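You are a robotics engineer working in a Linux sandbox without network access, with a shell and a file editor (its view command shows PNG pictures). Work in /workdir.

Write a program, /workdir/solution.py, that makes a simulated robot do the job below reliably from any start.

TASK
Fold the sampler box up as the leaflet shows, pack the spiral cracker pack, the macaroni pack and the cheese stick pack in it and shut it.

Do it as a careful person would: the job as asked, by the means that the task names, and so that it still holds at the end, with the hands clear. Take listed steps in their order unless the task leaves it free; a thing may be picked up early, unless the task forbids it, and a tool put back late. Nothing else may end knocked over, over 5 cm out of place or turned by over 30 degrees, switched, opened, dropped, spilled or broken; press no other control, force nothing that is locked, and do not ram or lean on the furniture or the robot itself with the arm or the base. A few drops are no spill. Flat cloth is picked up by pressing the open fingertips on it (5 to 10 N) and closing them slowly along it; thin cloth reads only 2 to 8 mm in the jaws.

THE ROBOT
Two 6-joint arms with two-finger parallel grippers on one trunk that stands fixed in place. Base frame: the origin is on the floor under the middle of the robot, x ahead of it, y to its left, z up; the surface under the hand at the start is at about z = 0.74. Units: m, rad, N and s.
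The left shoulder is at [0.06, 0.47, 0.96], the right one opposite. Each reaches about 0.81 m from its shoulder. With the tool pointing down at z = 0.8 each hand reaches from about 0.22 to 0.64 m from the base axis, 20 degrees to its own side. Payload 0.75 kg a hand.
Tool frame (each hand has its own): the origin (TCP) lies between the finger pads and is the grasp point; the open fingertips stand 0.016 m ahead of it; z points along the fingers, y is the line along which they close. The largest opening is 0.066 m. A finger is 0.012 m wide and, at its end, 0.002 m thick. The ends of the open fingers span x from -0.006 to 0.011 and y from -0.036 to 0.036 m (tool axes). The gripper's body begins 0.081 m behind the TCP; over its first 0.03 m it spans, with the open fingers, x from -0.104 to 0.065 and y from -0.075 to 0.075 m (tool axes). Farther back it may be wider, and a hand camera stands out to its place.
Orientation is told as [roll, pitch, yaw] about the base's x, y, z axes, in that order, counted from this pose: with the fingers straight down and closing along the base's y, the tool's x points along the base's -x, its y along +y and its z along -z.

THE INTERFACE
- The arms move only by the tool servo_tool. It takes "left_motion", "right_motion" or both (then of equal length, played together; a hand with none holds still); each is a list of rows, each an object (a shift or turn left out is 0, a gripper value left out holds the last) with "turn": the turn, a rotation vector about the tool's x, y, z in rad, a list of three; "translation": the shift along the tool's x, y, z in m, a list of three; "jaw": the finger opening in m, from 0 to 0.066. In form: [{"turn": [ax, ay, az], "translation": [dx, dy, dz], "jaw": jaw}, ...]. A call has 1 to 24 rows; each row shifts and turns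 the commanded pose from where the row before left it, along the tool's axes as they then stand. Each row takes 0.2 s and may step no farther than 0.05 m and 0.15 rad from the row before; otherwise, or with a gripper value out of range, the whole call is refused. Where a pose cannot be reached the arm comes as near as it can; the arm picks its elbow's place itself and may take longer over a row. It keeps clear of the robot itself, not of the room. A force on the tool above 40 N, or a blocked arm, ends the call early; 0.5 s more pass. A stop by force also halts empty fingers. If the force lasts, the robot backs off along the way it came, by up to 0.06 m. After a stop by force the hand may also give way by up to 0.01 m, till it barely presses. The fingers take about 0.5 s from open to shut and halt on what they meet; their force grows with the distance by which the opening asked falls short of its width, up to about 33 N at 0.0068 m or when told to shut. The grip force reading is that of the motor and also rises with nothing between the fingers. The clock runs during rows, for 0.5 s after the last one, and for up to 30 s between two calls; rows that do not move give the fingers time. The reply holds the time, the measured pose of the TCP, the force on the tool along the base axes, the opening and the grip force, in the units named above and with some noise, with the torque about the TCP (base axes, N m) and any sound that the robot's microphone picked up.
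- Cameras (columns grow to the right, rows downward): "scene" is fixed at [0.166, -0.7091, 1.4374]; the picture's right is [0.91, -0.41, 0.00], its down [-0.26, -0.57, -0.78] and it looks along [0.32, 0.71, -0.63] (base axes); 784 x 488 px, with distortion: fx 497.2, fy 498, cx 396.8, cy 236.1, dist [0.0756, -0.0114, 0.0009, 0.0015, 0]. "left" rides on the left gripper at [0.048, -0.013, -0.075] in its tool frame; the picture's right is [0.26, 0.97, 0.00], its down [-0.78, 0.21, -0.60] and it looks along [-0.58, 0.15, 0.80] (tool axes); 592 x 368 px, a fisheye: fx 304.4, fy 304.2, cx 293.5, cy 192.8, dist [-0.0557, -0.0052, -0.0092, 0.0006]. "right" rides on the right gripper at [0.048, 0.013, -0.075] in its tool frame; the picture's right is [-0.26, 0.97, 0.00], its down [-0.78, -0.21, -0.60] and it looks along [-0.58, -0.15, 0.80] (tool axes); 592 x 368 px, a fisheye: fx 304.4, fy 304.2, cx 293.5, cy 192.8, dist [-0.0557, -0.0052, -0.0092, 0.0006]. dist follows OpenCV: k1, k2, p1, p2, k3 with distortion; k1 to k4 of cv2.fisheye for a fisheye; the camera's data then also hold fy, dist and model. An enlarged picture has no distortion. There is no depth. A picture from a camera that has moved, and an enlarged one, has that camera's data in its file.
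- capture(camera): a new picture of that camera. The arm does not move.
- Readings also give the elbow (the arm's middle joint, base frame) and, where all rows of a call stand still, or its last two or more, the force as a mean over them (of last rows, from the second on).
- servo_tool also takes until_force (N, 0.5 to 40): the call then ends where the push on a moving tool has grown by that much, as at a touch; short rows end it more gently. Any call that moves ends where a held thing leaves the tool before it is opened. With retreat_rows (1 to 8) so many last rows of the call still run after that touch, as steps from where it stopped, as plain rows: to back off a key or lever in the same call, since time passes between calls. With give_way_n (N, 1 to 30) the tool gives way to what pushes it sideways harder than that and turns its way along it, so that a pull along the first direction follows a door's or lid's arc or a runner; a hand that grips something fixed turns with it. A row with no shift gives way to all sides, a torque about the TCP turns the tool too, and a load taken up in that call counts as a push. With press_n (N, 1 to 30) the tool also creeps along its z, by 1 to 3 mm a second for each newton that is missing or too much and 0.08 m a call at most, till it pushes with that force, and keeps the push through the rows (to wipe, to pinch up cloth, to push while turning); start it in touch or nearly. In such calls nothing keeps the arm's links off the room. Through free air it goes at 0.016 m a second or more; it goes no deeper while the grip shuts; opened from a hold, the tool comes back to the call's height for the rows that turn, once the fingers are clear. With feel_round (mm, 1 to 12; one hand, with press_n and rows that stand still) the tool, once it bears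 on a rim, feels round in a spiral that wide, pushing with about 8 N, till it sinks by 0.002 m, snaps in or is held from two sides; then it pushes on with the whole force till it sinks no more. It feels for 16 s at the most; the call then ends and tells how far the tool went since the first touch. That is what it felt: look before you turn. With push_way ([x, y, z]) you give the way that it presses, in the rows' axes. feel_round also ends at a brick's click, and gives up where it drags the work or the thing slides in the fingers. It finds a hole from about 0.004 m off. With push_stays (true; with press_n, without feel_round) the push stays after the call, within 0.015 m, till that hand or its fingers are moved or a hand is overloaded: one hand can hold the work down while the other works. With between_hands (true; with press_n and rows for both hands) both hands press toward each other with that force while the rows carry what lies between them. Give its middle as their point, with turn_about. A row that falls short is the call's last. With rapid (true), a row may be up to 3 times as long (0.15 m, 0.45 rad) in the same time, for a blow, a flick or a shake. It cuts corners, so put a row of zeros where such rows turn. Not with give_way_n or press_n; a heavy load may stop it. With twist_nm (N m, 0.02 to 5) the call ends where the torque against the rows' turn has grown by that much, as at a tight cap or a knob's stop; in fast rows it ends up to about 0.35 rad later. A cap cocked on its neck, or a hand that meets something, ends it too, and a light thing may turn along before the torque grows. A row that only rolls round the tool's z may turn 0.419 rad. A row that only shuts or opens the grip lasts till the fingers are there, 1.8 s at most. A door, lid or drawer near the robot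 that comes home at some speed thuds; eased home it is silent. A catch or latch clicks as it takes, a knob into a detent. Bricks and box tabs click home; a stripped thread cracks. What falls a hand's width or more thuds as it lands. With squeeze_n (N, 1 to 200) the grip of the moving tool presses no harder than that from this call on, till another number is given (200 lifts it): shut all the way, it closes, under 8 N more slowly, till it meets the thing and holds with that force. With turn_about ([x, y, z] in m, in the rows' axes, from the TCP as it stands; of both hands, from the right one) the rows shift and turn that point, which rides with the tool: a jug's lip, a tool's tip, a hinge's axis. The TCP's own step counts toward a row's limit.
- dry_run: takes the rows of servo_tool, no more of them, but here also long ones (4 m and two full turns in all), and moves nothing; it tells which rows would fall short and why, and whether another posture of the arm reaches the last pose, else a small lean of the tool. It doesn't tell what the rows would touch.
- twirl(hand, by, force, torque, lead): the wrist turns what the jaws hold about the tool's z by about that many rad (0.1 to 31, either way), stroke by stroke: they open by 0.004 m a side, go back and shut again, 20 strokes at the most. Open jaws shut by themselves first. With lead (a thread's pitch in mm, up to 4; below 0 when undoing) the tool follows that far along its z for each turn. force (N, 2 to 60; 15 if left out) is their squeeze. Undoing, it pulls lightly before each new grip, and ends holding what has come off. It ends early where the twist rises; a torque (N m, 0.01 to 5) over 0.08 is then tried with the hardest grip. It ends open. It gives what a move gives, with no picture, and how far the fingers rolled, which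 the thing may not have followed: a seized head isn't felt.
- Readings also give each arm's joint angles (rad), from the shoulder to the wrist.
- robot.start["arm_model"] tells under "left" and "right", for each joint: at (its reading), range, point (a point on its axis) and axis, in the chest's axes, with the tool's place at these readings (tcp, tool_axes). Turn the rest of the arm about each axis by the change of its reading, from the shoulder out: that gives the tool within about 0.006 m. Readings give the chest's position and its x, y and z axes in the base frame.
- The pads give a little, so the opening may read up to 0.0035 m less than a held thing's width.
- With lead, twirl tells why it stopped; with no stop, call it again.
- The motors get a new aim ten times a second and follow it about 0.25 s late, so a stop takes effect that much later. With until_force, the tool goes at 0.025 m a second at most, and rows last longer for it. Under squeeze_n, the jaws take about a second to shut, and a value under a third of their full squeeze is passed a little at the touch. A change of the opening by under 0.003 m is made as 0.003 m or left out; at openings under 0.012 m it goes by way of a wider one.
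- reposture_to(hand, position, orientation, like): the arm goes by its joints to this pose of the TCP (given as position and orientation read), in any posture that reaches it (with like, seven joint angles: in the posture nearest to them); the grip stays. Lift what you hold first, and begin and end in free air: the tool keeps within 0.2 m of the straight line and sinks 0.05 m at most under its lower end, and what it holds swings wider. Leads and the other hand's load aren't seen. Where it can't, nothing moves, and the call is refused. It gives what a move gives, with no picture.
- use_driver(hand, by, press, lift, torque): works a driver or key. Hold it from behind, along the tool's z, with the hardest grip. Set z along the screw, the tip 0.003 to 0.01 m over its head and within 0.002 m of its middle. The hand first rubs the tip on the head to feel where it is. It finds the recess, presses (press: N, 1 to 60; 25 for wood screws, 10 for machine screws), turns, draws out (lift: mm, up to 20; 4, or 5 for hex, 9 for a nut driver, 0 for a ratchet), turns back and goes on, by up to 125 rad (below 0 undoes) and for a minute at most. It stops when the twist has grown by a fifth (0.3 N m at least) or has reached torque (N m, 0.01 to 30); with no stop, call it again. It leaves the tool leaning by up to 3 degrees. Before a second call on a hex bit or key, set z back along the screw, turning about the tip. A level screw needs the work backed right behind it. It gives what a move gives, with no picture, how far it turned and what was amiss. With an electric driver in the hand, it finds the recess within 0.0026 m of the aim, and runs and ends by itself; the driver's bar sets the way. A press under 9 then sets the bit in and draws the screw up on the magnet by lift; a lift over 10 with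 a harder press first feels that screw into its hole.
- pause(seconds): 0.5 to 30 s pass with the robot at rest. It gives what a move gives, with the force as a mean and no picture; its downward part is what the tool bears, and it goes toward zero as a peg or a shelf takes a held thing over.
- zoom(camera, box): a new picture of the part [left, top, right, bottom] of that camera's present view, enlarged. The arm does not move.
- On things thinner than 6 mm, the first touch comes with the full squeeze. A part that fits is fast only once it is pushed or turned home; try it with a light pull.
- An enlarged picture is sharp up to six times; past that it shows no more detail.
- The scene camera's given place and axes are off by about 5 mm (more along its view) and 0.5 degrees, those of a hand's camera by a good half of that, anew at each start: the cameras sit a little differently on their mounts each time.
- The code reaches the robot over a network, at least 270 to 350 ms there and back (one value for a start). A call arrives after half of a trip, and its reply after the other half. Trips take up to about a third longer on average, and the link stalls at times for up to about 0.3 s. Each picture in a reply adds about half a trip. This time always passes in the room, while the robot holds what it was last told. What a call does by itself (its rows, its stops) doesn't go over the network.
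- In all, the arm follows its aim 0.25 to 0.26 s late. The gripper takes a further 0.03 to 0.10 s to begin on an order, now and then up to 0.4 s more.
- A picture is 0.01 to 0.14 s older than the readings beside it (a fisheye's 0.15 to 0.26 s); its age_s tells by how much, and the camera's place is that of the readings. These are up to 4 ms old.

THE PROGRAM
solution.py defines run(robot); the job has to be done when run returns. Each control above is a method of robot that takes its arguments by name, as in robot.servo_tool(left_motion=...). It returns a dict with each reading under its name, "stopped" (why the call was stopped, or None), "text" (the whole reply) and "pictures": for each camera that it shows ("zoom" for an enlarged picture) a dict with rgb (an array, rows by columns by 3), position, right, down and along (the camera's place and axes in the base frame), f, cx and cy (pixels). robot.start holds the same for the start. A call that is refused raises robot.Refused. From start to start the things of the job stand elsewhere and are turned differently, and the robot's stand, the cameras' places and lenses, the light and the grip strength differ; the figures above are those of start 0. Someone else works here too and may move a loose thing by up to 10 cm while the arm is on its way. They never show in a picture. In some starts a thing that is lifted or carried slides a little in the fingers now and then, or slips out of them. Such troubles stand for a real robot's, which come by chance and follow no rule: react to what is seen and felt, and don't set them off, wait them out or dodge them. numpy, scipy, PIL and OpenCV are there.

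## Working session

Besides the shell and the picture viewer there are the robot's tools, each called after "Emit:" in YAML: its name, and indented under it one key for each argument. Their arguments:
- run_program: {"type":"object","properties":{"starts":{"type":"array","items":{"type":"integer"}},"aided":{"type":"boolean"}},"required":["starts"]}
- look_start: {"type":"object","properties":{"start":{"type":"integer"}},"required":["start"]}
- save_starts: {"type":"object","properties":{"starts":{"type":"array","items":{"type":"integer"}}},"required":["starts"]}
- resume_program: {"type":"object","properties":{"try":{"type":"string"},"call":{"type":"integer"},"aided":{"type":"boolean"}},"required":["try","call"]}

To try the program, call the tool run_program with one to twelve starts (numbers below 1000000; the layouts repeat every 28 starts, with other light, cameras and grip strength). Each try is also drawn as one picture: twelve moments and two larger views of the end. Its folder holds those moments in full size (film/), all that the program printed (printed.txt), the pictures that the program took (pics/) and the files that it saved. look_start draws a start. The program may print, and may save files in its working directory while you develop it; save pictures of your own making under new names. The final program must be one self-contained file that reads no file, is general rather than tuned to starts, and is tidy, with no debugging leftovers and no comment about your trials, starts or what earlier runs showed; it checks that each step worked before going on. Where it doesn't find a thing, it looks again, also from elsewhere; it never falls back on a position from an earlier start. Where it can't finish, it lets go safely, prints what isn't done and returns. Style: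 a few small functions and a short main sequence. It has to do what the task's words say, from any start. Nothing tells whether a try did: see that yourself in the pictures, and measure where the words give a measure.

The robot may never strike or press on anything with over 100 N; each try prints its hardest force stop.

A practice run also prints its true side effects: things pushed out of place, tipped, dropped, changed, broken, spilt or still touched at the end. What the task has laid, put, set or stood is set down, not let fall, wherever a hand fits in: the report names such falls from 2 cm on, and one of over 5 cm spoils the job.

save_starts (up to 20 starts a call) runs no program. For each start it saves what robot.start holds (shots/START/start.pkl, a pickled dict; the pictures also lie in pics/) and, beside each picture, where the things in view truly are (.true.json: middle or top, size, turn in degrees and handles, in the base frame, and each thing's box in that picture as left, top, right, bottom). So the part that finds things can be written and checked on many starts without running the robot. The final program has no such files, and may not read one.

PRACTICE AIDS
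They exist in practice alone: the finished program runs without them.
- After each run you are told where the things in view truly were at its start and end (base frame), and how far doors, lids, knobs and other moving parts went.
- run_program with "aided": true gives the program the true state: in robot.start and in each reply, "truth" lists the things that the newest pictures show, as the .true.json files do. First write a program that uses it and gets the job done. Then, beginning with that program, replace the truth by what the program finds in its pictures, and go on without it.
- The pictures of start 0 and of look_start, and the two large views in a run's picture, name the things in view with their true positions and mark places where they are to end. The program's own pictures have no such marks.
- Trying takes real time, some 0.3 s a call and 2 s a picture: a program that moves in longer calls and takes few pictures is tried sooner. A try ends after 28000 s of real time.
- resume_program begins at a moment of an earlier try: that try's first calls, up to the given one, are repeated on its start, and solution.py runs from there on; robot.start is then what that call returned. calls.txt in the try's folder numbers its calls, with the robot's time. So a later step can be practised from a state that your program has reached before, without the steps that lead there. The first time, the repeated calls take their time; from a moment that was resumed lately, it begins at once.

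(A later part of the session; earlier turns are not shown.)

```bash
cd /workdir && cat src/4_moves.py
```

```text
# ---------------------------------------------------------------------------------------------- looking

def viewpoint(arm, eye, target, roll):
    """The hand pose that has its camera at eye, with target in sight just beyond the fingertips."""
    gaze = axes(unit(vec(-0.44, 0.11 * arm.side, 0.9)), vec(0.26 * arm.side, 0.97, 0))
    R = axes(unit(target - eye), spin(roll) @ V) @ gaze.T
    return rigid(eye + R @ vec(-0.048, 0.013 * arm.side, 0.075 + TIP), R)


def look(arm, eye, target):
    """A view of target from eye or, where the arm does not get there, from nearer its own side."""
    lift(arm)
    things = arm.rig.things()
    for share in (0, 0.15, 0.3, 0.5):
        spot = eye + share * (vec(0.33, 0.4 * arm.side, 1.05) - eye)
        poses = [viewpoint(arm, spot, target, roll) for roll in range(-180, 180, 30)]
        postures = [(arm.at_ease(T, 0.025, things=things), T) for T in poses]
        options = [(np.abs(q - arm.aim).max(), T) for q, T in postures if q is not None]
        if options:
            arm.travel(min(options, key=lambda option: option[0])[1], None if arm.loaded else 66)
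            break
    return View(arm.rig, arm)


def inspect(arm, eye=(0, 0, 250), target=(0, -30, 0)):
    """Look at the box, also from elsewhere, till its place is known."""
    rig, views, guess = arm.rig, [], arm.rig.place
    for aside in ((0, 0, 0), (-90, 40 * arm.side, 20), (60, 90 * arm.side, 0), (-40, -60 * arm.side, 60)):
        view = look(arm, *apply(lying(guess), np.array([vec(*eye) + aside, target]) / 1000))
        guess = rough_place([view], rig.place, rig.angles, 0.13, np.arange(-30, 31, 5))
        guess = rough_place([view], guess, rig.angles, 0.04, np.arange(-6, 7, 2))
        doubt = fit_box(rig, views + [view], (rig.place, guess), 0.01)
        if doubt is None:
            views = []
        elif doubt < 0.0016:
            return
        else:
            views, guess = views + [view], rig.place
    rig.expect({name: rig.angles[name] for name in CREASES if rig.doubts[name] and name != 'wall top'})
    raise Trouble('the box cannot be made out')


def locate(arm):
    """Follow the box's small shifts from where the hand is, or else from above."""
    rig, believed, here, jaw = arm.rig, arm.rig.place, arm.tip(arm.aim), arm.width
    if fit_box(rig, [View(rig, arm)], [rig.place], 0.0025) is None:
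        inspect(arm)
        arm.travel(moved(here, max(0, 70 - 1000 * (here[2, 3] - TABLE))), None if arm.loaded else np.clip(jaw, 0, 66))
    require(np.abs((rig.place - believed) * (1, 1, 0.2)).max() < 0.012, 'the box has moved')


def check(arm, name, low, high, eye, target):
    """See that a crease has come to rest between low and high."""
    inspect(arm, eye, target)
    require(low <= arm.rig.angles[name] <= high, f'the {name} stands at {arm.rig.angles[name]:.0f} degrees')


def calibration_poses(arm):
    """Eight views of the blank from postures that differ as much as they can."""
    rig, random, found = arm.rig, np.random.default_rng(0), []
    for _ in range(1500):
        target = apply(rig.box, random.uniform((-0.03, -0.05, 0), (0.03, 0.08, 0)) - 0.12 * V * (arm.side < 0))
        eye = target + random.uniform((-0.2, -0.05, 0.17), (0.08, 0.25, 0.27)) * (1, arm.side, 1)
        T = viewpoint(arm, eye, target, random.uniform(-100, 100))
        q = arm.at_ease(T, 0.035) if T[2, 2] < -0.45 and T[2, 3] > TABLE + 0.075 else None
        if q is not None and abs(q[3]) < 1.3 and len(found) < 100:
            found.append((q * (2, 2, 1.5, 1.5, 1.5, 0.6), T))
        if len(found) == 100:
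            break
    require(len(found) >= 8, 'the blank lies out of reach')
    chosen = [max(found, key=lambda option: option[1][2, 3])]
    while len(chosen) < 8:
        chosen.append(max(found, key=lambda option: min(norm(option[0] - q) for q, _ in chosen)))
    return [T for _, T in chosen]


def survey(rig):
    """Find the blank and the table, and calibrate both arms and their cameras on the blank's outline."""
    rig.left.errors, rig.right.errors = np.zeros((2, 18))
    views = [View(rig), View(rig, rig.left), View(rig, rig.right)]
    rig.play({arm: arm.plan([parked(arm)]) for arm in rig.arms})
    views.append(View(rig))
    rig.place = rough_place(views, vec(0.42, 0.05, 0), rig.angles, 0.32, np.arange(-60, 61, 3))
    measure_table(rig, views)
    rig.leaflet = rig.edge + 0.335, -1, 1
    fits = {}

    def add(view, *reaches):
        fit = fit_camera(rig, view, reaches)
        if fit:
            fits[view] = fit
            adjust(rig, fits)

    for view in views[::3]:
        add(view, 10, 6, 4, 3)
    for arm in rig.arms:
        for T in calibration_poses(arm):
            arm.travel(T, 66)
            add(View(rig, arm), 40, 25, 15, 8, 4, 3)
        park(arm)
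    fits = {view: fit for view in fits for fit in [fit_camera(rig, view, (4, 3, 2), (0.003, 0.015))] if fit}
    misfits = adjust(rig, fits)
    for arm in rig.arms:
        good = [view for view in fits if view.arm is arm and misfits[view] < 40]
        require(len(good) >= 6, f'the {arm.name} camera does not see the blank where the other views do')
        rig.colours[arm.name] = np.median([view.colour for view in good], 0)
    measure_table(rig, [view for view in fits if view.arm] + [View(rig, arm) for arm in rig.arms])


def find_pack(rig, name):
    """Look where a pack was last seen, then all over the table."""
    spots = [vec(rig.edge + x, y * side, TABLE) for y in (0.35, 0.12, 0.55) for x in (0.24, 0.1) for side in (1, -1)]
    if name in rig.packs:
        last = rig.packs[name][:3, 3]
        spots = [last] + sorted(spots, key=lambda spot: norm(spot - last))
    for spot in spots:
        arm = rig.left if spot[1] > 0 else rig.right
        park(arm.other)
        view = look(arm, spot + vec(-0.05, 0, 0.28), spot)
        found = {pack: fit_pack(rig, view, pack) for pack in LABELS}
        rig.packs.update({pack: T for pack, T in found.items() if T is not None})
        if found[name] is not None:
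            return
    raise Trouble(f'the {name} cannot be found')


# ---------------------------------------------------------------------------------------------- handling

def parked(arm):
    return rigid(vec(0.3, 0.42 * arm.side, 1.0), DOWN)


def lift(arm):
    """Stop pushing and rise above the walls."""
    here, arm.holds = arm.tip(), None
    if here[2, 3] < TABLE + 0.08:
        arm.go([here, moved(here, 95 - 1000 * (here[2, 3] - TABLE))])


def park(arm):
    if norm(gap(arm.tip(), parked(arm))[:3]) > 0.05:
        lift(arm)
        arm.travel(parked(arm))


def bear(arm, T, force):
    """Press down at T with about that force; return the push that it takes."""
    push = force - 9
    arm.go([T, (T, None, push)])
    for _ in range(3):
        require(gap(T, arm.tip())[2] < 0.011, 'the fingers find nothing to press on')
        if force - arm.force[2] < 2.5:
            break
        push += min(force - arm.force[2], 8)
        arm.go([(T, None, push)])
    return push


def press(arm, T, force):
    arm.go([moved(T, 7)])
    arm.settle(2)
    bear(arm, T, force)


def hold(arm, v, slant, jaw=44, z=3.5, force=24):
    """Pin the box to the table with the open fingertips, at v on its centre line."""
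    if arm.holds != v:
        spot = lambda: arm.rig.pose((0, v, z), lean(0, slant * arm.side), -U * arm.side)
        lift(arm)
        park(arm.other)
        arm.travel(moved(spot(), 70), jaw)
        locate(arm)
        press(arm, spot(), force)
        arm.holds = v


def close_on(arm, way, squeeze, name, widths=(1, 5)):
    """Shut the jaws along a way, wait till they have stopped, and see that they hold something that wide."""
    arm.go(way, squeeze_n=squeeze)
    for _ in range(3):
        if arm.grip < 2 or arm.width > widths[1]:
            arm.rig.pause(0.6)
    require(widths[0] < arm.width < widths[1], f'the fingers missed the {name}')


def drag_spot(arm, ends):
    """A hand pose in the box's frame, on a panel that still lies flat, that is in reach at both ends of a drag."""
    rig = arm.rig
    if rig.packed:
        rows = [-110] if arm.side > 0 else [-250]
    else:
        rows = (-200, -160, -250) if arm.side < 0 else (160, 110, 40) if rig.angles['front wall'] < 10 else [-10]
    for roll, v, u in grid((0, 40, -40), rows, (0, 50, -50)).reshape(-1, 3):
        grip = rigid(vec(u, v, 3.5) / 1000, spin(roll) @ axes(lean(0, 15 * arm.side), -U * arm.side))
        if all((T @ grip)[0, 3] > rig.edge + 0.02 and arm.at_ease(moved(T @ grip, z), 0.02, 0) is not None
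               for T in ends for z in (0, 70)):
            return grip
    raise Trouble('the box lies out of reach')


def drag(rig, goal):
    """Slide the box to the place goal under a fingertip of each hand."""
    for arm in rig.arms:
        park(arm)
    grips = {arm: drag_spot(arm, (rig.box, lying(goal))) for arm in rig.arms}
    for arm in rig.arms:
        arm.travel(moved(rig.box @ grips[arm], 70), 66)
    locate(rig.right)
    spots = {arm: (rig.box @ grip, lying(goal) @ grip) for arm, grip in grips.items()}
    rig.play({arm: arm.plan([(moved(start, z), 0) for z in (70, 60, 40, 20, 7, 0)] + [(start, 0, 10)])
              for arm, (start, _) in spots.items()}, squeeze_n=200)
    plans = {}
    for arm, (start, end) in spots.items():
        push = np.clip(21 - 0.65 * arm.force[2], 5, 12) * (0.55 * unit(gap(end, start)[:3] + 1e-6) - Z)
        plans[arm] = arm.plan([(start, None, push * Z)] + [(end, None, push)] * 3, 10)
    rig.play(plans)
    rig.play({arm: arm.plan([arm.tip(), moved(arm.tip(), 90)]) for arm in rig.arms})
    rig.place = goal
    park(rig.right)
    inspect(rig.left)


def bring_box(rig, nearest=0.372, farthest=0.41, inset=0.04, toward=0, slack=1):
    """See that the box lies square before the robot, its middle between these x and inset from the table's edge.

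    Where the edge keeps it far out, it also goes toward the left or right hand, whichever has to reach across.
    """
    nearest = max(nearest, rig.edge + inset)
    farthest = max(farthest, nearest + 0.02)
    middle = (nearest + farthest) / 2
    goal = vec(middle, WORK_Y + toward * max(0, middle - 0.4), 0)
    for _ in range(5):
        if (np.abs(rig.place - goal) < slack * vec(farthest - middle, 0.012, radians(3))).all():
            return
        clear_way(rig, goal)
        drag(rig, goal)
    raise Trouble('the box does not slide into place')


def make_room(rig, end, toward):
    """Bring the box to where a hand fits beside its far or near edge, with table under the fingers."""
    if end == 'far':
        farthest = min(0.393, rig.leaflet[0] - 0.175)
        bring_box(rig, min(0.372, farthest - 0.02), farthest, toward=1.5)
    else:
        bring_box(rig, 0.38, inset=0.088, toward=toward)


class Crease:
    """The moves by which one hand raises a flat panel.  Points are (outward from the hinge, up)."""

    def __init__(self, arm, name, hinge, outward, length, y, slant=0):
        self.arm, self.rig, self.name, self.length = arm, arm.rig, name, length
        self.hinge, self.outward, self.upright = vec(*hinge, 0), outward, axes(lean(0, slant * arm.side), y)

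    def outer(self, point, tilt=0, jaw=66):
        """The hand pose with the outer fingertip at point, tilted toward the hinge."""
        R = rotation(np.cross(self.outward, Z) * radians(tilt))
        middle = self.hinge + self.outward * point[0] + Z * point[1] - R @ self.outward * jaw / 2
        return self.rig.box @ rigid(middle / 1000, R @ self.upright)

    def inner(self, point, tilt, jaw):
        return self.outer(vec(*point) + jaw * polar(tilt), tilt, jaw)

    def edge(self, angle, inset=0):
        """A point on the panel's underside, inset from its free edge."""
        return vec(0, 1.5) + polar(angle) * (self.length - inset) + polar(angle - 90) * 1.5

    def force(self, angle, newtons):
        along, up = polar(angle) * newtons
        return self.rig.box[:3, :3] @ (self.outward * along + Z * up)

    def felt_angle(self):
        T = inv(self.rig.box) @ self.arm.tip()
        finger = 1000 * T[:3, 3] + T[:3, 1] * np.sign(T[:3, 1] @ self.outward) * self.arm.width / 2 - self.hinge
        return np.degrees(np.arctan2(finger[2] - 1.5, finger @ self.outward)) + 1.5

    def pinch(self, top, tilt, inset):
        """Pin the card behind the crease, close the other finger on the panel's edge and roll the edge up."""
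        arm, span = self.arm, self.length + inset - 1
        wide = min(66, span + 9)
        at = lambda tilt, jaw, z=0: self.inner((-inset, 3.5 + z), tilt, jaw)
        arm.go([(at(tilt, wide, 20), wide), at(tilt, wide, 7)])
        arm.settle()
        push = bear(arm, at(tilt, wide), 28)
        arm.go([(at(tilt, span + slack), 0, push) for slack in (5, 2, 0, 0, 0)], squeeze_n=12)
        arm.go([(at(t, span - t / 10), 0, push) for t in (0, 3, 6, 10, 15, *range(20, top - 2, 6), top)])
        held, here, wide = arm.width > span - 15 and arm.grip > 2, arm.tip(), min(66, arm.width + 9)
        aside = here[:3, 1] * np.sign(here[:3, 1] @ self.rig.box[:3, :3] @ self.outward) * (wide - arm.width) / 2
        arm.go([(here, 0, arm.push / 2), (moved(here, 0, aside), wide, 2),
                *[(moved(here, z, aside), wide) for z in (2, 4, 12)], (moved(here, 20, aside), 66)])
        return held

    def break_in(self, tops, inset):
        """Pinch the panel up twice, so that a finger fits under its edge."""
        good = 0
        for tilt in (-2.3, -2.3, -1.5, -3, -2, -1, -2.3):
            good += self.pinch(tops[good], tilt, inset)
            self.rig.expect({self.name: 10 * good}, 5)
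            locate(self.arm)
            if good == 2:
                return
        raise Trouble(f'the {self.name} slips out of the pinch')

    def stand_up(self, tops=(24, 30), inset=8):
        """Lead the panel's edge along its arc with the outer finger till it stands upright."""
        arm = self.arm
        arm.travel(self.inner((-7, 70), 0, 66), 66)
        locate(arm)
        if self.rig.angles[self.name] < 28:
            self.break_in(tops, inset)
        start = min(self.rig.angles[self.name], 50)
        under = self.edge(start)[1] - 4 if start < 28 else 14
        arc = [t for t in (*np.arange(start + 4, 55, 5), 60, 70, 80, 90) if t > start]
        self.rig.expect({self.name: 50})
        arm.go([self.outer((self.length + 7, 40), 10), self.outer((self.length + 6, 9))])
        arm.settle()
        arm.go([self.outer((self.length + 2, 4.5))] +
               [(self.outer(self.edge(t) - (0, np.interp(t, (55, 80), (under, 16)))), 66, self.force(180, 2 + 2 * (t < 65)))
                for t in (start, start, *arc)])

    def pushing(self, angle, newtons=0):
        return self.outer(self.edge(angle, 13), -4), 66, self.force(angle + 90, newtons)

    def ease_back(self, top):
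        self.arm.go([self.pushing(t) for t in np.linspace(top, 95, 4)] +
                    [self.outer(self.edge(80)), self.outer(self.edge(80) + (0, 30))])

    def take_as_handle(self, pose, squeeze):
        """Close the jaws on the upright panel, with the outer finger staying at pose(jaw)."""
        close_on(self.arm, [(pose(jaw), jaw) for jaw in (55, 44, 33, 22, 11, 3, 0, 0, 0)], squeeze, self.name)
```

```bash
cd /workdir && cat src/5_steps.py
```

```text
# ---------------------------------------------------------------------------------------------- the packs

def choose_grip(arm, source, goals, sideways):
    """The most upright grip on a pack that is in easy reach where it lies and at a goal, and that goal."""
    leans = grid(sideways, (0, 10, -10, 20, -20, 30, -30)).reshape(-1, 2)
    for u, v in sorted(leans, key=lambda angles: 3 * abs(angles[0]) + abs(angles[1])):
        for y in (U, -U):
            grip = rigid(Z * (12 + 0.3 * abs(u)) / 1000, axes(lean(u, v), y))
            fits = lambda T: all(arm.at_ease(moved(T @ grip, z), 0.02) is not None for z in (0, 70))
            if fits(source):
                for goal in (goal @ rigid(np.zeros(3), spin(turn)) for goal in goals for turn in (0, 180)):
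                    if fits(goal):
                        return grip, goal
    return None


def pick_up(rig, name, goals, sideways):
    """Grip a pack.  Returns the arm and its poses at the pack and at one of the goals, or None if out of reach."""
    for _ in range(4):
        source = rig.packs[name]
        arm = rig.left if source[1, 3] > 0 else rig.right
        lift(arm)
        park(arm.other)
        choice = choose_grip(arm, source, goals, sideways)
        if choice is None:
            return None
        grip, goal = choice
        arm.travel(moved(source @ grip, 70), 66)
        seen = fit_pack(rig, View(rig, arm), name)
        if seen is None:
            find_pack(rig, name)
            continue
        rig.packs[name] = seen = seen @ rigid(np.zeros(3), spin(180 * (seen[:3, 0] @ source[:3, 0] < 0)))
        if norm(gap(seen, source) * (1, 1, 1, 0.1, 0.1, 0.1)) < 0.025:
            arm.go([moved(seen @ grip, 28)])
            arm.settle()
            arm.go([seen @ grip])
            close_on(arm, [(seen @ grip, 0)] * 6, 15, name, (25, 42))
            return arm, seen @ grip, goal @ grip
    raise Trouble(f'the {name} keeps moving')


def set_down(arm, T):
    """Lower the held pack to T and open the fingers a little."""
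    arm.go([moved(T, 15), T, T])
    arm.go([(T, arm.width + 5)] * 3)
    arm.loaded = False


def carry(arm, name, source, goal, into_box=False):
    """Take the held pack from source to goal and set it down; if that fails, put it back.  Returns where it went."""
    rig, box, arm.loaded = arm.rig, arm.rig.box, True
    pack = rig.packs.pop(name)
    try:
        arm.go([moved(source, 75)])
        require(arm.width > 25, f'the {name} slipped out of the fingers')
        arm.travel(moved(goal, 80))
        if into_box:
            locate(arm)
            goal = rig.box @ inv(box) @ goal
        arm.go([moved(goal, 55)])
        arm.settle()
        require(arm.width > 25, f'the {name} slipped out of the fingers')
        set_down(arm, moved(goal, 1))
        pack = goal @ inv(source) @ pack
    except Trouble:
        if arm.width > 25:
            lift(arm)
            arm.travel(moved(source, 75))
            set_down(arm, moved(source, 1))
        raise
    finally:
        rig.packs[name], arm.loaded = pack, False
    return goal


def work_area(rig, goal):
    """Points of the table that the box sweeps on its way to goal, and that the hands need around it there."""
    places = [*np.linspace(rig.place, goal, 8), *(goal + grid((-0.03, 0.03), (-0.02, 0.02), [0]).reshape(-1, 3))]
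    return np.vstack([box_points(place, rig.angles) for place in places])[:, :2]


def set_aside(rig, name, area):
    """Move a pack to the nearest free spot that is in easy reach."""
    here = rig.packs[name]
    side = np.sign(here[1, 3])
    spots = grid(rig.edge + np.arange(0.075, 0.37, 0.015), side * np.arange(0.2, 0.62, 0.015), [TABLE]).reshape(-1, 3)
    others = [apply(T, PACK_POINTS)[:, :2] for pack, T in rig.packs.items() if pack != name]
    free = ((cdist(spots[:, :2], area).min(1) > 0.09) & (cdist(spots[:, :2], np.vstack(others)).min(1) > 0.09) &
            (rig.ends[0] + 0.075 < spots[:, 1]) & (spots[:, 1] < rig.ends[1] - 0.075) & (rig.room(spots) > 0.11) &
            (norm(spots[:, :2] - (0.06, 0.47 * side), axis=1) < 0.53) & (spots[:, 0] > 0.3))
    spots = sorted(spots[free], key=lambda spot: norm(spot - here[:3, 3]))[:12:2]
    held = pick_up(rig, name, [rigid(spot, here[:3, :3]) for spot in spots], (0, 8, -8, 16, -16, 24, -24))
    require(held, f'there is no way to move the {name}')
    arm, source, goal = held
    carry(arm, name, source, goal)
    arm.go([(moved(goal, 3), 60), moved(goal, 85)])
    find_pack(rig, name)


def clear_way(rig, goal):
    """Move the packs that lie in the box's way to goal."""
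    area = work_area(rig, goal)
    for _ in range(7):
        gaps = {name: cdist(apply(T, PACK_POINTS)[:, :2], area).min() for name, T in rig.packs.items()}
        in_the_way = [name for name in sorted(gaps, key=gaps.get) if gaps[name] < 0.022 and name not in rig.packed]
        if not in_the_way:
            return
        set_aside(rig, in_the_way[0], area)
    raise Trouble('the packs stay in the way')


def push_outward(arm, T, out):
    """Tip the open hand inward and slide the pack that it stands over toward the side wall."""
    box = arm.rig.box
    upright = axes(lean(0, 18 * arm.side), U * np.sign(T[:3, 1] @ box[:3, 0]))

    def pose(u, z, tilt, jaw):
        R = rotation(np.cross(out, Z) * radians(tilt))
        return box @ rigid((out * u + vec(0, PACK_V, z) + R @ out * jaw / 2) / 1000, R @ upright), jaw

    arm.go([pose(14, 20, 12, 44), pose(14, 21, 25, 46), pose(34, 21, 25, 46), pose(34, 21, 25, 46),
            pose(28, 30, 25, 46), pose(20, 85, 15, 46)], 12)


def is_packed(rig, name):
    u, v, z = apply(inv(rig.box) @ rig.packs[name], PACK_POINTS).T * 1000
    return np.abs(u).max() < 79 and -78 < v.min() and v.max() < 64


def put_in(rig, name, slot):
    """Put a pack in the box: at its far side (slot 1), its near side (-1) or between them (0)."""
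    bring_box(rig, inset=0.05, slack=2 if rig.packed else 1.3)
    find_pack(rig, name)
    if not is_packed(rig, name):
        goals = [rig.box @ rigid(vec(36 * slot, PACK_V, 3 if slot else 7) / 1000)]
        held = pick_up(rig, name, goals, [0])
        if held is None:
            set_aside(rig, name, work_area(rig, rig.place))
            held = pick_up(rig, name, goals, [0])
        require(held, f'the {name} is out of reach')
        arm, source, goal = held
        T = carry(arm, name, source, goal, into_box=True)
        if slot:
            push_outward(arm, T, slot * U)
        else:
            arm.go([moved(T, 25), moved(T, 80)], 12)
        inspect(arm)
        find_pack(rig, name)
    require(is_packed(rig, name), f'the {name} does not lie in the box')
    rig.packed.add(name)


# ---------------------------------------------------------------------------------------------- the box

def find_packs(rig):
    for name in LABELS:
        if name not in rig.packs:
            find_pack(rig, name)


def fold_side(rig, end):
    name, out = f'{end} side', OUTWARD[end]
    make_room(rig, end, 0)
    hold(rig.right, -50, 20, 38)
    crease = Crease(rig.left, name, (86.5 * out, 45), out * U, 51.5, -U, 8.5)
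    crease.stand_up()
    rig.expect({name: 93, f'{end} front ear': -40, f'{end} back ear': -40})
    rig.left.go([crease.pushing(t, 4) for t in np.linspace(105, 156, 6)])
    for force in (13, 16, 19, 22):
        rig.left.go([crease.pushing(156, force)] * 5)
        if crease.felt_angle() > 154:
            break
    rig.pause(6)
    crease.ease_back(156)
    check(rig.left, name, 87, 104, (-10 * out, 50, 230), (50 * out, 10, 0))


def fold_ear(rig, end, wall):
    """Take an ear in the jaws and turn it about its crease."""
    name, out, way = f'{end} {wall} ear', OUTWARD[end], 1 if wall == 'front' else -1
    arm = rig.left if wall == 'front' else rig.right
    bring_box(rig, *((0.372, 0.393) if end == 'far' else (0.378, 0.41)), toward=0.5 * way)
    hold(arm.other, -150 * way, 15)

    def at(angle, z=0):
        point = panel_point(name, {f'{end} side': 91, name: angle}, 118 * out, 120 * way, 1.5)
        return rig.pose(point + z * Z, lean(-6 * (end == 'far'), 7 * way), spin(angle * out * way) @ U * out * way)

    start = np.clip(rig.angles[name], -12, 90)
    arm.travel(at(start, 50), 62 if start < 45 else 30)
    locate(arm)
    arm.go([at(start)])
    rig.expect({name: 93})
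    rig.expect({f'{end} side': 92}, 3)
    close_on(arm, [(at(start), 0)] * 4, 20, name)
    arm.go([at(angle) for angle in np.linspace(start, 159, int(160 - start) // 6 + 1)])
    rig.pause(6)
    require(arm.width > 1, f'the {name} slipped out of the fingers')
    arm.go([at(angle) for angle in np.linspace(159, 96, 11)] + [(at(96), 20)] * 3 + [at(96, 45)])
    check(arm, name, 82, 112, (-80 * out, 20 * way, 190), (50 * out, 60 * way, 20))


def inner_point(front, bend, inset, z):
    """A point of the inner wall, with the front wall at one angle and the two creases above it bent by another."""
    top = max(bend / 7, bend - 120)
    return panel_point('inner wall', {'front wall': front, 'wall top': top, 'inner wall': bend - top},
                       0, 188.4 - inset, z)


def raise_front(rig):
    """Stand the inner wall up and raise the front wall by it."""
    arm = rig.left
    bring_box(rig, inset=0.065, toward=0.4)
    hold(rig.right, -112, 25)
    crease = Crease(arm, 'inner wall', (0, 132.5), V, 55.9, V)
    crease.stand_up((32, 37), 4.5)
    crease.take_as_handle(lambda jaw: rig.pose(inner_point(0, 90, 16, 0), -Z, V, jaw), 20)
    at = lambda front, bend: rig.pose(inner_point(front, bend, 16, 1.5), lean(0, 90 - front - bend), V)
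    rig.expect({'front wall': 50, 'inner wall': 30})
    arm.go([at(front, 90 - 0.75 * front) for front in np.linspace(0, 92, 13)])
    rig.pause(6)
    arm.go([at(front, 48.6 - 0.3 * front) for front in np.linspace(92, 54, 5)] + [(at(54, 32), 20)] * 3 +
           [moved(at(54, 32), 35)])
    check(arm, 'front wall', 35, 70, (-150, 130, 170), (0, 80, 20))


def press_tabs_home(rig, offset):
    """Press on the crest of the double wall and pull it down with the squeezing hand.  True if the tabs click."""
    left, right = rig.arms
    grip, clicks = left.tip(), rig.clicks
    crest = rig.pose((-55, 1000 * (inv(rig.box) @ grip)[1, 3] + offset, 57), lean(-22, -25), spin(315) @ V)
    right.travel(moved(crest, 70), 0)
    press(right, crest, 16)
    left.go([(grip, 0, 6)] * 4, squeeze_n=5)
    push = bear(right, crest, 26)
    right.go([(crest, None, push + np.clip(32 - right.force[2], 0, 6))])
    for squeeze, pull in ((10, 14), (16, 21), (22, 25)):
        left.go([(grip, 0, pull)] * 6, squeeze_n=squeeze)
        if rig.clicks > clicks:
            break
    left.go([(left.tip(), 0)], squeeze_n=200)
    right.go([right.tip(), crest @ rigid(-0.09 * Z)])
    return rig.clicks > clicks


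def roll_inner_wall(rig):
    """Roll the inner wall over the ears, squeeze the double wall and lock it with its tabs."""
    arm = rig.left
    bring_box(rig, inset=0.065, toward=0.4, slack=1.3)
    hold(rig.right, -112, 25)

    def inside(front, bend, slant, outside=None, inset=18, off=0):
        point = inner_point(front, bend, inset, -1.5 - off) + 45 * U
        jaw = (outside - point[1]) / np.cos(radians(slant)) if outside else 56
        return rig.pose(point, lean(0, slant), V, -jaw), jaw

    def outside(front, off=0):
        return rig.pose(panel_point('front wall', {'front wall': front}, 45, 124, -off), lean(0, 25), V, 66), 66

    if rig.angles['wall top'] + rig.angles['inner wall'] < 65:
        way = [inside(52, 32, 25, off=14), inside(52, 32, 25), inside(70, 48, 25), inside(85, 70, 25),
               inside(90, 90, 25, 98), inside(90, 105, 25, 90)]
    else:
        way = [outside(50, 10), outside(55), outside(75), outside(91)]
    arm.travel(moved(way[0][0], 50), way[0][1])
    locate(arm)
    rig.expect({'front wall': 50, 'inner wall': 75})
    rig.expect({'wall top': 34}, 5)
    arm.go(way + [inside(90, 120, 22, 85)], 12)
    wall = rig.pose((45, 83.5, 20), lean(10, 0), V, 10)
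    arm.go([inside(90, 135, 18, 84, 16), inside(90, 150, 12, 84, 14), inside(90, 165, 5, 84, 14), (wall, 12)] +
           [(wall, 0)] * 3, 5, squeeze_n=200)
    for _ in range(4):
        arm.go([(arm.tip(), 0, 3)] * 6)
        if arm.width < 10.5:
            break
    lift(rig.right)
    locked = 7 < arm.width < 14 and any(press_tabs_home(rig, offset) for offset in (-2.5, -5, 0))
    park(rig.right)
    arm.go([(arm.tip(), jaw) for jaw in (20, 35, 50, 66, 66)] + [moved(arm.tip(), 70, 15 * V * (not locked))])
    if locked:
        rig.expect({'wall top': 90, 'inner wall': 90}, 1.5)
        rig.expect({'front wall': 89.5})


def lock_front(rig):
    """Lock the double front wall.  It stays upright only when its tabs are home."""
    if rig.angles['front wall'] < 80:
        roll_inner_wall(rig)
    check(rig.left, 'front wall', 80, 102, (0, 20, 230), (0, 30, 0))
    rig.expect(dict.fromkeys(('front wall', 'wall top', 'inner wall', 'far front ear', 'near front ear'), 90), 1.5)


def fold_back_and_flap(rig):
    """Raise the back wall by the flap, then lay the lid back, which folds the flap in."""
    arm = rig.right
    bring_box(rig, toward=-0.5)
    hold(rig.left, -10, 20, 66)
    crease = Crease(arm, 'flap', (0, -285.6), -V, 42.9, V)
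    crease.stand_up()
    point = lambda back, flap, z: panel_point('flap', {'back wall': back, 'flap': flap}, 0, -312.5, z)
    crease.take_as_handle(lambda jaw: rig.pose(point(0, 90, 0), -Z, V, -jaw), 15)

    def at(back, flap):
        along, up = polar(back) * back / 30
        return rig.pose(point(back, flap, 1.5) + (0, -along, up), lean(0, back + flap - 90), V)

    rig.expect({'back wall': 4, 'flap': 56})
    arm.go([at(back, 90 - back) for back in np.linspace(0, 90, 18)])
    require(arm.width > 1, 'the flap slipped out of the fingers')
    arm.go([at(back, 100 - back / 0.9) for back in np.linspace(90, 0, 18)])
    rig.pause(6)
    arm.go([at(0, flap) for flap in (90, 80, 70)] + [(at(0, 70), 30)] * 3 + [moved(at(0, 70), 60, -15 * V)])
    check(arm, 'flap', 42, 75, (-60, -290, 220), (0, -220, 0))


def fold_wing(rig, end):
    name, out = f'{end} wing', OUTWARD[end]
    make_room(rig, end, 0.8)
    hold(rig.left, -126, 25)
    crease = Crease(rig.right, name, (82 * out, -232), out * U, 43.3, U, 5.7)
    crease.stand_up((24, 27))
    rig.expect({name: 93})
    rig.expect({'back wall': 1}, 3)
    rig.right.go([crease.pushing(t, np.interp(t, (105, 175), (3, 9))) for t in (*np.linspace(105, 175, 7), 175, 175, 175)])
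    crease.ease_back(170)
    check(rig.right, name, 85, 110, (-10 * out, -240, 230), (40 * out, -190, 0))


def steady_box(rig):
    """Press on the front wall, so that the box does not tip while its lid comes up."""
    hold(rig.left, 77, 35, z=55, force=16)


def raise_lid(rig):
    """Swing the lid up by its near wing, so that it stays high enough for a finger to get behind it."""
    arm = rig.right
    bring_box(rig, slack=2.5)
    steady_box(rig)

    def at(back, z=0):
        point = panel_point('near wing', {'back wall': back, 'near wing': 91}, -112, -205, 1.5)
        return rig.pose(point + z * Z, lean(0, 0.56 * back - 25), U)

    start = np.clip(rig.angles['back wall'] - 2, 2, 20)
    arm.travel(at(start, 50), 36)
    locate(arm)
    arm.go([at(start)])
    rig.expect({'back wall': 20})
    close_on(arm, [(at(start), 0)] * 4, 8, 'near wing')
    arm.go([at(back) for back in np.linspace(start, 72, 13)])
    arm.settle(2)
    rig.pause(5)
    arm.go([at(back) for back in np.linspace(72, 36, 6)] + [(at(36), 24)] * 3 + [moved(at(36), 50, 30 * V)])
    arm.go([moved(arm.tip(), 40)])
    check(arm, 'back wall', 8, 70, (-130, -220, 300), (0, -130, 40))


def behind_lid(rig, back, lid, off=0):
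    """The pose of the shut fingers on the outside of the lid, near its free edge."""
    reach, slant = (np.interp(back + lid, (6, 30), ends) for ends in ((267, 252), (45, 55)))
    point = panel_point('lid', {'back wall': back, 'lid': lid}, 0, -reach, -3 - off)
    return rig.pose(point, lean(0, 0.17 * lid - slant), U)


def tuck_flap(rig):
    """Push the lid over with one hand while the other sweeps its flap in behind the front wall."""
    left, right = rig.arms
    steady_box(rig)

    def sweeping(v, z, slant, newtons=0):
        return rig.pose((0, v, z), lean(0, slant), -U), None, rig.box[:3, 1] * -newtons

    back, lid = max(6, rig.angles['back wall'] - 14), np.clip(rig.angles['lid'] - 5, 0, 45)
    start = behind_lid(rig, back, lid)
    clear = moved(start, 15, -60 * V)
    right.travel(moved(clear, 90), 0)
    rig.expect({'back wall': 89, 'lid': 92, 'flap': 88})
    right.go([clear, moved(start, 0, -35 * V), start])
    right.go([behind_lid(rig, angle, lid) for angle in np.linspace(back, 90, 12)] +
             [behind_lid(rig, 90, angle) for angle in np.linspace(lid, 50, 8)])
    left.holds = None
    left.go([left.tip(), sweeping(80, 62, 35), sweeping(108, 64, 18)])
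    right.go([behind_lid(rig, 90, angle) for angle in np.linspace(50, 72, 5)])
    left.settle()
    right.settle()
    for ways in (np.linspace((100, 65, 18, 71), (66, 65, 18, 63), 8)[[*range(8), 7, 7]],
                 np.linspace((66, 65, 18, 65), (68, 60, 26, 74), 6), np.linspace((68, 60, 26, 76), (74, 60, 32, 82), 4)):
        rig.play({left: left.plan([sweeping(v, z, slant, 2.5) for v, z, slant, _ in ways]),
                  right: right.plan([behind_lid(rig, 90, angle) for *_, angle in ways])})
    left.go([sweeping(85, 62, 32), sweeping(115, 100, 32)])


def shut_lid(rig):
    arm, slope = rig.right, lambda: 180 - rig.angles['back wall'] - rig.angles['lid']
    if slope() > 12:
        tuck_flap(rig)
    else:
        arm.travel(behind_lid(rig, 90, 70), 0)
    down = behind_lid(rig, 90, 90, -0.5)
    arm.go([behind_lid(rig, 90, 85), down, down])
    require(gap(arm.tip(), down)[2] < 0.012, 'the lid does not go down')
    arm.settle()
    rig.pause(6)
    park(arm)
    rig.expect({'back wall': 89, 'lid': 92})
    inspect(rig.left, (-130, 30, 190), (0, 10, 30))
    require(slope() < 4, f'the lid stands open by {slope():.0f} degrees')


def withdraw(rig):
    """Let go of whatever the hands hold and take them clear."""
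    for arm in sorted(rig.arms, key=lambda arm: arm.holds is not None):
        here = arm.tip()
        if here[2, 3] < 0.96:
            arm.go([here] + [(here, min(66, arm.width + 20) if arm.holds is None else None)] * 4)
            arm.go([here @ rigid(-0.04 * Z)])
        park(arm)


def persist(rig, step, *arguments):
    """Try a step till it has worked, letting go and looking afresh after each failure."""
    for attempt in range(6):
        try:
            if attempt:
                withdraw(rig)
            if attempt and step is not survey:
                inspect(rig.left)
            return step(rig, *arguments)
        except Trouble:
            if attempt == 5:
                raise


STEPS = [
    ('find the blank', survey),
    ('find the packs', find_packs),
    *[(f'fold the {end} side up', fold_side, end) for end in OUTWARD],
    *[(f'fold the {end} {wall} ear in', fold_ear, end, wall) for wall in ('front', 'back') for end in OUTWARD],
    ('raise the front wall', raise_front),
    ('roll the inner wall over', lock_front),
    ('fold the back wall and the flap', fold_back_and_flap),
    *[(f'fold the {end} wing in', fold_wing, end) for end in OUTWARD],
    *[(f'put the {name} in', put_in, name, slot) for name, slot in zip(LABELS, (1, -1, 0))],
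    ('raise the lid', raise_lid),
    ('shut the lid', shut_lid),
]


def run(robot):
    rig, to_do = Rig(robot), list(STEPS)
    try:
        while to_do:
            persist(rig, *to_do[0][1:])
            del to_do[0]
        print('The box is folded, packed and shut.')
    except (Trouble, robot.Refused) as trouble:
        print(f'Stopped: {trouble}. Not done:', '; '.join(what for what, *_ in to_do))
    with suppress(Trouble, robot.Refused):
        withdraw(rig)
```

```bash
cd /workdir && cat dev/hooks.py && cat dev/mk.sh dev/l.sh dev/m.sh dev/sub.py && ls runs | tail -20
```

```text
# ================================================================ DEV HOOKS (not part of the final program)
import sys as _sys, pickle as _pickle, time as _time, os as _os
np.set_printoptions(precision=3, suppress=True, linewidth=200)
D = dict(n=0, truth={}, seen={}, gauge=None, time=0, views=[], t0=_time.time(), step='')
def log(*a, f='log.txt'):
    with open(f, 'a') as o: print(*a, file=o)
    if f == 'log.txt': log(*a, f='moves.txt')
def _name(n):
    return n.replace('sampler box ', '').replace('left ', 'far ').replace('right ', 'near ').replace('lid wing', 'wing').replace('lid flap', 'flap')
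SHORT = {'far side':'F','near side':'N','far front ear':'Ff','near front ear':'Nf','far back ear':'Fb','near back ear':'Nb','front wall':'front','wall top':'top','inner wall':'inner','back wall':'back','lid':'lid','far wing':'Fw','near wing':'Nw','flap':'flap'}
class Proxy:
    def __init__(s, robot): s.robot, s.start, s.Refused = robot, robot.start, robot.Refused; s.note(robot.start)
    def note(s, r):
        D['time'] = r.get('time_s', D['time']); D['now'] = set(); D['text'] = r.get('text', '')
        for t in r.get('truth') or []:
            n = _name(t['name']); o = D['truth'].get(n)
            if o and 'centre' in o and 'centre' in t and n not in SHORT and norm(vec(*o['centre']) - t['centre']) > 0.015 and not any(k in caller(4) for k in ('carry', 'drag', 'push_outward')): log('  MOVED', D['n'], n, caller(3), np.round(o['centre'], 3), np.round(t['centre'], 3), round(t['yaw'] - o['yaw']), 'seen at', D['seen'][n])
        for t in r.get('truth') or []: n = _name(t['name']); D['truth'][n] = t; D['seen'][n] = D['n']; D['now'].add(n)
    def __getattr__(s, k):
        def call(**kw):
            r = getattr(s.robot, k)(**kw); D['n'] += 1; s.note(r); return r
        return call
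def t_angles(): return {n: D['truth'][n]['now'] for n in SHORT if n in D['now']}
def t_place(raw=False):
    t = {n: D['truth'][n] for n in D['now']}
    if 'sampler box' not in t: return None
    b = t['sampler box']; c = vec(*b['centre'][:2]); y = radians((b['yaw'] + 360) % 360 - 180); ys = []
    for k in ('lid', 'front wall', 'inner wall', 'back wall', 'flap', 'wall top'):
        if k in t: d = vec(*t[k]['centre'][:2]) - c; d *= np.sign(d @ vec(-np.sin(y), np.cos(y))); ys.append((np.arctan2(-d[0], d[1]), d @ d))
    ys.append((y, 0.06 ** 2)); y = np.average([a for a, _ in ys], weights=[w for _, w in ys])
    if raw or D['gauge'] is None: return vec(*c, y)
    T = D['gauge'] @ lying((*c, y)); return vec(*T[:2, 3], np.arctan2(T[1, 0], T[0, 0]))
def t_pack(name):
    if name not in D['now']: return None
    t = D['truth'][name]; return D['gauge'] @ lying((*t['centre'][:2], radians(t['yaw'])), t['foot_top_z'][0] - TABLE)
def s_angles(a): return ' '.join(f'{SHORT[n]}={a[n]:.0f}' for n in SHORT if n in a and abs(a[n]) >= 1)
def s_place(p): return '-' if p is None else f'({p[0]*1000:.0f},{p[1]*1000:.0f},{np.degrees(p[2]):.1f})'
def caller(n=2, skip=('note', 'call', 'go', 'play', 'persist', 'run', '_play', '_fit_box', '_fit_pack', '_init', '__init__', '<dictcomp>', '<listcomp>', 'require', 'plan')):
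    f = _sys._getframe(1); names = []
    while f and len(names) < n:
        if f.f_code.co_name not in skip: names.append(f.f_code.co_name + (':%d' % f.f_lineno if not names else ''))
        f = f.f_back
    return '<'.join(names)
def s_arm(arm):
    if arm.rig.place is None: return ''
    B = inv(arm.rig.box); p = (B @ arm.tip())[:3, 3] * 1000; e = p - (B @ arm.tip(arm.aim))[:3, 3] * 1000
    return f"{arm.name[0]}[{p[0]:.0f} {p[1]:.0f} {p[2]:.0f}] e[{e[0]:.0f} {e[1]:.0f} {e[2]:.0f}] F[{' '.join('%.0f' % f for f in B[:3, :3] @ arm.force)}] w{arm.width:.1f} g{arm.grip:.0f}"
play_, fit_box_, fit_pack_, init_, pause_ = Rig.play, fit_box, fit_pack, View.__init__, Rig.pause
def _play(rig, plans, **kw):
    try: play_(rig, plans, **kw)
    finally:
        heard = D['text'].split('heard')[1][:30].replace('\n', ' ') if 'heard' in D['text'] else ''
        log(D['n'], caller(), *map(s_arm, plans), '|', s_angles(t_angles()), s_place(t_place()), heard, f='moves.txt')
        if 'left the tool' in D['text'] or 'thud' in heard: log('  !', D['n'], caller(), D['text'][:120].replace('\n', ' '), heard)
def _init(view, rig, arm=None):
    init_(view, rig, arm); view.n = D['n']
    D['views'].append(dict(n=D['n'], step=D['step'], who=caller(3), arm=arm and arm.name, lens={k: v for k, v in view.lens.items() if k != 'rgb'}, q=arm and view.q, mount=arm and view.mount, pose=view.pose, colour=view.colour,
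        place=rig.place, angles=dict(rig.angles), doubts=dict(rig.doubts), packs=dict(rig.packs), truth={n: D['truth'][n] for n in D['now']}, t_place=t_place(), gauge=D['gauge'],
        qs=[a.q for a in rig.arms], widths=[a.width for a in rig.arms], room=(rig.edge, rig.ends, rig.leaflet)))
def _fit_box(rig, views, guesses, spread):
    before, loose = rig.place, [n for n in CREASES if rig.doubts[n] > 4]; expected = dict(rig.angles); doubt = fit_box_(rig, views, guesses, spread); tp, ta = t_place(), t_angles(); ok = doubt is not None
    v = views[-1]; f = v.pose[:3, 3] + v.pose[:3, 2] * (v.pose[2, 3] - TABLE) / max(0.5, -v.pose[2, 2])
    err = None if tp is None else np.r_[(apply(rig.box @ inv(lying(tp)), f) - f)[:2] * 1000, np.degrees(rig.place[2] - tp[2])]
    off = [n for n in ta if abs(rig.angles[n] - ta[n]) > 8 and rig.doubts[n] <= 4]
    text = ' '.join(f"{SHORT[n]}={rig.angles[n]:.0f}{'?' if rig.doubts[n] > 4 else ''}/{'%.0f' % ta[n] if n in ta else '-'}" for n in SHORT if n in loose or n in off)
    big = err is not None and np.abs(err * (1, 1, 2)).max() > 3.5
    log('  fit', D['n'], caller(2), f'{doubt * 1000:.1f}' if ok else 'FAIL', ' '.join(f'm{d[0]} w{d[1]:.2f}' for d in DEBUG), 'err', None if err is None else np.round(err, 1), text, f='log.txt' if not ok or big or off and spread > 0.005 else 'moves.txt')
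    if CONF.get('aid_box'):
        if tp is not None and (not ok or big): rig.place = tp
        for n in ta:
            if n in off or not ok and n in loose: rig.angles[n] = ta[n]
        return doubt if ok else 0.001
    return doubt
def _fit_pack(rig, view, name):
    got, true = fit_pack_(rig, view, name), t_pack(name)
    if true is not None and got is not None:
        e = gap(got, true); log('  pack', D['n'], name[:6], caller(1), 'err', np.round(e[:3] * 1000, 1), round((np.degrees(e[5]) + 90) % 180 - 90, 1), f'{DEBUG[0]:.2f}', f='log.txt' if norm(e[:2]) > 0.008 else 'moves.txt')
    if true is not None and rig.place is not None and norm(true[:2, 3] - rig.place[:2]) < 0.12:
        T = inv(rig.box) @ true; log('  in box', name[:6], np.round(T[:3, 3] * 1000), round(np.degrees(np.arctan2(T[1, 0], T[0, 0]))), 'tilt', D['truth'][name].get('tilt'), 'seen' if got is not None else 'UNSEEN', f='moves.txt')
    return true if CONF.get('aid_pack') else got
Rig.play, fit_box, fit_pack, View.__init__ = _play, _fit_box, _fit_pack, _init
def _save(rig, number):
    state = dict(rig={k: v for k, v in rig.__dict__.items() if k not in ('robot', 'left', 'right', 'arms')}, arms=[{k: v for k, v in a.__dict__.items() if k != 'rig'} for a in rig.arms],
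                 D={k: D[k] for k in ('n', 'gauge')}, number=number)
    _pickle.dump(state, open(f'step{number:02d}.pkl', 'wb')); _pickle.dump(D['views'], open('views.pkl', 'wb'))
def _load(robot, path):
    state = _pickle.load(open(path, 'rb')); rig = Rig.__new__(Rig); rig.__dict__.update(state['rig']); rig.robot = robot; rig.arms = []
    for d in state['arms']: a = Arm.__new__(Arm); a.__dict__.update(d); a.rig = rig; rig.arms.append(a)
    rig.__dict__.setdefault('clicks', 0); rig.__dict__.setdefault('packed', set())
    if not hasattr(rig, 'doubts'): rig.angles.pop('base'); rig.doubts = {n: 1.5 * (abs(rig.angles[n]) > 0.5) for n in CREASES}
    for a in rig.arms:
        if a.limits.shape != (2, 6): a.limits = (a.limits + (0.05, -0.05)).T; a.limits[0, 2] = 0.3
    rig.left, rig.right = rig.arms; D.update(state['D']); return rig, state['number']
def _traced(step):
    def traced(rig, *a):
        try: return step(rig, *a)
        except Trouble as e:
            import traceback; tb = traceback.extract_tb(_sys.exc_info()[2])
            log('  TROUBLE', D['n'], e, '<'.join(f'{f.name}:{f.lineno}' for f in tb[::-1] if f.name not in ('require', 'play', '_play', 'go', 'traced'))[:90], '|', s_angles(t_angles()))
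            if CONF.get('stop'): raise SystemError
            raise
        finally:
            if step.__name__ == 'survey' and t_place(True) is not None and rig.place is not None:
                D['gauge'] = None; tp = t_place(True); D['gauge'] = rig.box @ inv(lying(tp))
                log('  gauge', np.round((rig.place - tp) * (1000, 1000, 57.3), 1), 'edge', np.round(rig.edge, 3), np.round(rig.ends, 2), np.round(rig.leaflet, 3))
    return traced
for _k, (_what, _step, *_a) in enumerate(STEPS):
    STEPS[_k] = (_what, _traced(_step), *_a)
survey = STEPS[0][1]
def run(robot):
    robot = Proxy(robot); first = 0
    if CONF.get('resume'): rig, first = _load(robot, CONF['resume'])
    else: rig = Rig(robot)
    try:
        for number, (what, step, *arguments) in list(enumerate(STEPS))[first:CONF.get('until')]:
            _save(rig, number); D['step'] = what
            log(f"{number} {what} @{D['n']} t={D['time']:.0f} real={_time.time() - D['t0']:.0f}", s_angles(t_angles()), s_place(t_place()))
            persist(rig, step, *arguments)
        _save(rig, number + 1)
        if not CONF.get('until'): withdraw(rig); print('done')
        log(f"END @{D['n']} t={D['time']:.0f} real={_time.time() - D['t0']:.0f}", s_angles(t_angles()), s_place(t_place()))
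    except (Trouble, robot.Refused, SystemError) as e:
        log('STOPPED', D['n'], e); print('stopped', e)
    finally: _pickle.dump(D['views'], open('views.pkl', 'wb'))
#!/bin/bash
# dev/mk.sh 'aid_box=1,aid_pack=1' [run-prefix step]  -> solution.py with hooks
cd /workdir; r=""
if [ -n "$2" ]; then p=$(ls -d /workdir/runs/$2* | head -1)/step$(printf %02d $3).pkl; r=",resume='$p'"; python3 -c "import pickle;print('$p','call',pickle.load(open('$p','rb'))['D']['n'])"; fi
{ cat src/[0-9]_*.py; echo; echo "CONF = dict($1$r)"; cat dev/hooks.py; cat dev/extra.py 2>/dev/null; } > solution.py; python3 -c "import ast;ast.parse(open('/workdir/solution.py').read())"
#!/bin/bash
# dev/l.sh run [n] [width]: events of a run's log, with the step they belong to
for d in /workdir/runs/$1; do echo "== $(basename $d)"; awk '/^[0-9]+ /{step=$1" "$2" "$4" "$5; next} /gauge/{next} {if(step!=last){print step; last=step} print}' $d/log.txt | sed -E 's/\| .*//;s/ +/ /g;s/\[ /[/g;s/ the / /g;s/time_s.*: (thud)/\1/;s/\(the readings.*measured one//;s/:[0-9]+</</g;s/<traced//;s/<<module>//' | cut -c1-${3:-135} | head -${2:-12}; done
#!/bin/bash
# dev/m.sh run first last [keep-angles regex]: moves between two calls
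awk -v a=$2 -v b=$3 '{n=($1=="fit"||$1=="TROUBLE"||$1=="pack"||$1=="MOVED")?$2:$1} n+0>=a && n+0<=b && $1!="MOVED" && $1!="in"' /workdir/runs/$1/moves.txt | python3 -c "
import sys,re
keep=re.compile('^(${4:-front|top|inner})$')
for l in sys.stdin:
    l=re.sub(r' ([A-Za-z]+)=[0-9/?-]+',lambda m:m[0] if keep.match(m[1]) else '',l.rstrip()); l=re.sub(r':\d+<[\w<>]+','',l); l=re.sub(r' +',' ',l).replace('[ ','[').replace(' | ',' ').replace('stops so far','')
    print(l[:150])"
def sub(f,a,b):
    f='/workdir/src/'+{1:'1_model.py',2:'2_robot.py',3:'3_vision.py',4:'4_moves.py',5:'5_steps.py'}[f] if isinstance(f,int) else f
    s=open(f).read(); assert s.count(a)==1,(f,s.count(a),a); open(f,'w').write(s.replace(a,b))
060_start0
061_start0
062_start1
062_start11
062_start24
062_start27
063_start20
063_start21
063_start25
063_start29
063_start39
063_start4
063_start55
063_start7
064_start20
064_start25
064_start29
064_start39
064_start4
064_start55
```

```bash
cd /workdir && for r in 064_start29 064_start25 064_start20 064_start4 064_start55 064_start39; do grep -E "^(9|10) " runs/$r/log.txt | cut -c1-60; done; dev/l.sh '064_start29' 20
```

```text
9 roll the inner wall over @309 t=733 real=507 F=92 N=92 Nf=
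9 roll the inner wall over @304 t=700 real=492 F=92 N=92 Nf=
10 fold the back wall and the flap @410 t=914 real=661 F=92 
9 roll the inner wall over @290 t=699 real=482 F=92 N=91 Nf=
10 fold the back wall and the flap @315 t=752 real=526 F=92 
9 roll the inner wall over @287 t=672 real=462 F=92 N=92 Nf=
10 fold the back wall and the flap @315 t=730 real=509 F=92 
9 roll the inner wall over @309 t=735 real=509 F=92 N=92 Nf=
10 fold the back wall and the flap @350 t=815 real=574 F=92 
9 roll the inner wall over @305 t=689 real=486 F=92 N=92 Nf=
10 fold the back wall and the flap @331 t=744 real=533 F=92 
== 064_start29
9 roll inner wall
 TROUBLE 337 fingers find nothing to press on bear<press<press_tabs_home<<genexpr><roll_inner_wall<lock_front:145 
 MOVED 339 sampler box withdraw<_run_code [0.382 0.046 0.742] [0.387 0.047 0.76 ] -1 seen at 338
 MOVED 340 sampler box lift<park<withdraw [0.387 0.047 0.76 ] [0.387 0.048 0.782] -4 seen at 339
 MOVED 341 sampler box travel<park<withdraw [0.387 0.048 0.782] [0.383 0.058 0.742] 2 seen at 340
 fit 357 inspect<drag 0.4 m119 w0.00 m120 w0.00 err [0.3 -0.9 0.2] Nb=92/92 top=33/41 inner=83/74
 fit 360 locate<hold 1.3 m40 w0.00 err [0.9 -3.4 1.8] inner=83/74
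 MOVED 373 sampler box roll_inner_wall<lock_front [0.393 0.042 0.742] [0.396 0.072 0.742] 2 seen at 372
 fit 375 inspect<check 0.5 m110 w0.01 m89 w0.04 err [-0.2 -1.8 0. ] Nf=90/98 front=39/36 top=36?/58 inner=61?/115
 TROUBLE 375 front wall stands at 39 degrees check<lock_front:1454 
 fit 380 inspect 0.4 m120 w0.00 m120 w0.00 err [-0.2 -0.4 0. ] Nf=90/98 top=37/58 inner=48?/115
 fit 390 inspect<drag 0.5 m127 w0.00 m126 w0.00 err [0.4 -0.6 0.1] Nf=90/99 top=38/58 inner=58/115
 fit 397 locate<roll_inner_wall FAIL m87 w0.14 err [-0.7 -0.7 -0.1] Nf=90/99 top=38/58 inner=58/114
 fit 399 inspect<locate 0.3 m106 w0.01 m106 w0.01 err [0.7 -1.2 0.2] Nf=90/99 inner=59/114
 MOVED 406 sampler box roll_inner_wall<lock_front [0.401 0.043 0.742] [0.402 0.076 0.742] 2 seen at 405
 fit 408 inspect<check 0.5 m119 w0.00 m120 w0.00 err [-1. -1.1 0.2] Nf=90/98 front=46/37 top=33/58 inner=108?/115
 TROUBLE 408 front wall stands at 46 degrees check<lock_front:1454 
 fit 413 inspect 0.4 m122 w0.00 m122 w0.00 err [-0.3 -0.7 0.1] Nf=90/98 top=32/58 inner=109?/115
 fit 423 inspect<drag 0.4 m122 w0.00 m123 w0.00 err [0.8 -1.2 0.3] Nf=90/98 top=32/58 inner=111?/115
 MOVED 437 sampler box roll_inner_wall<lock_front [0.402 0.042 0.742] [0.405 0.072 0.742] 2 seen at 436
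```

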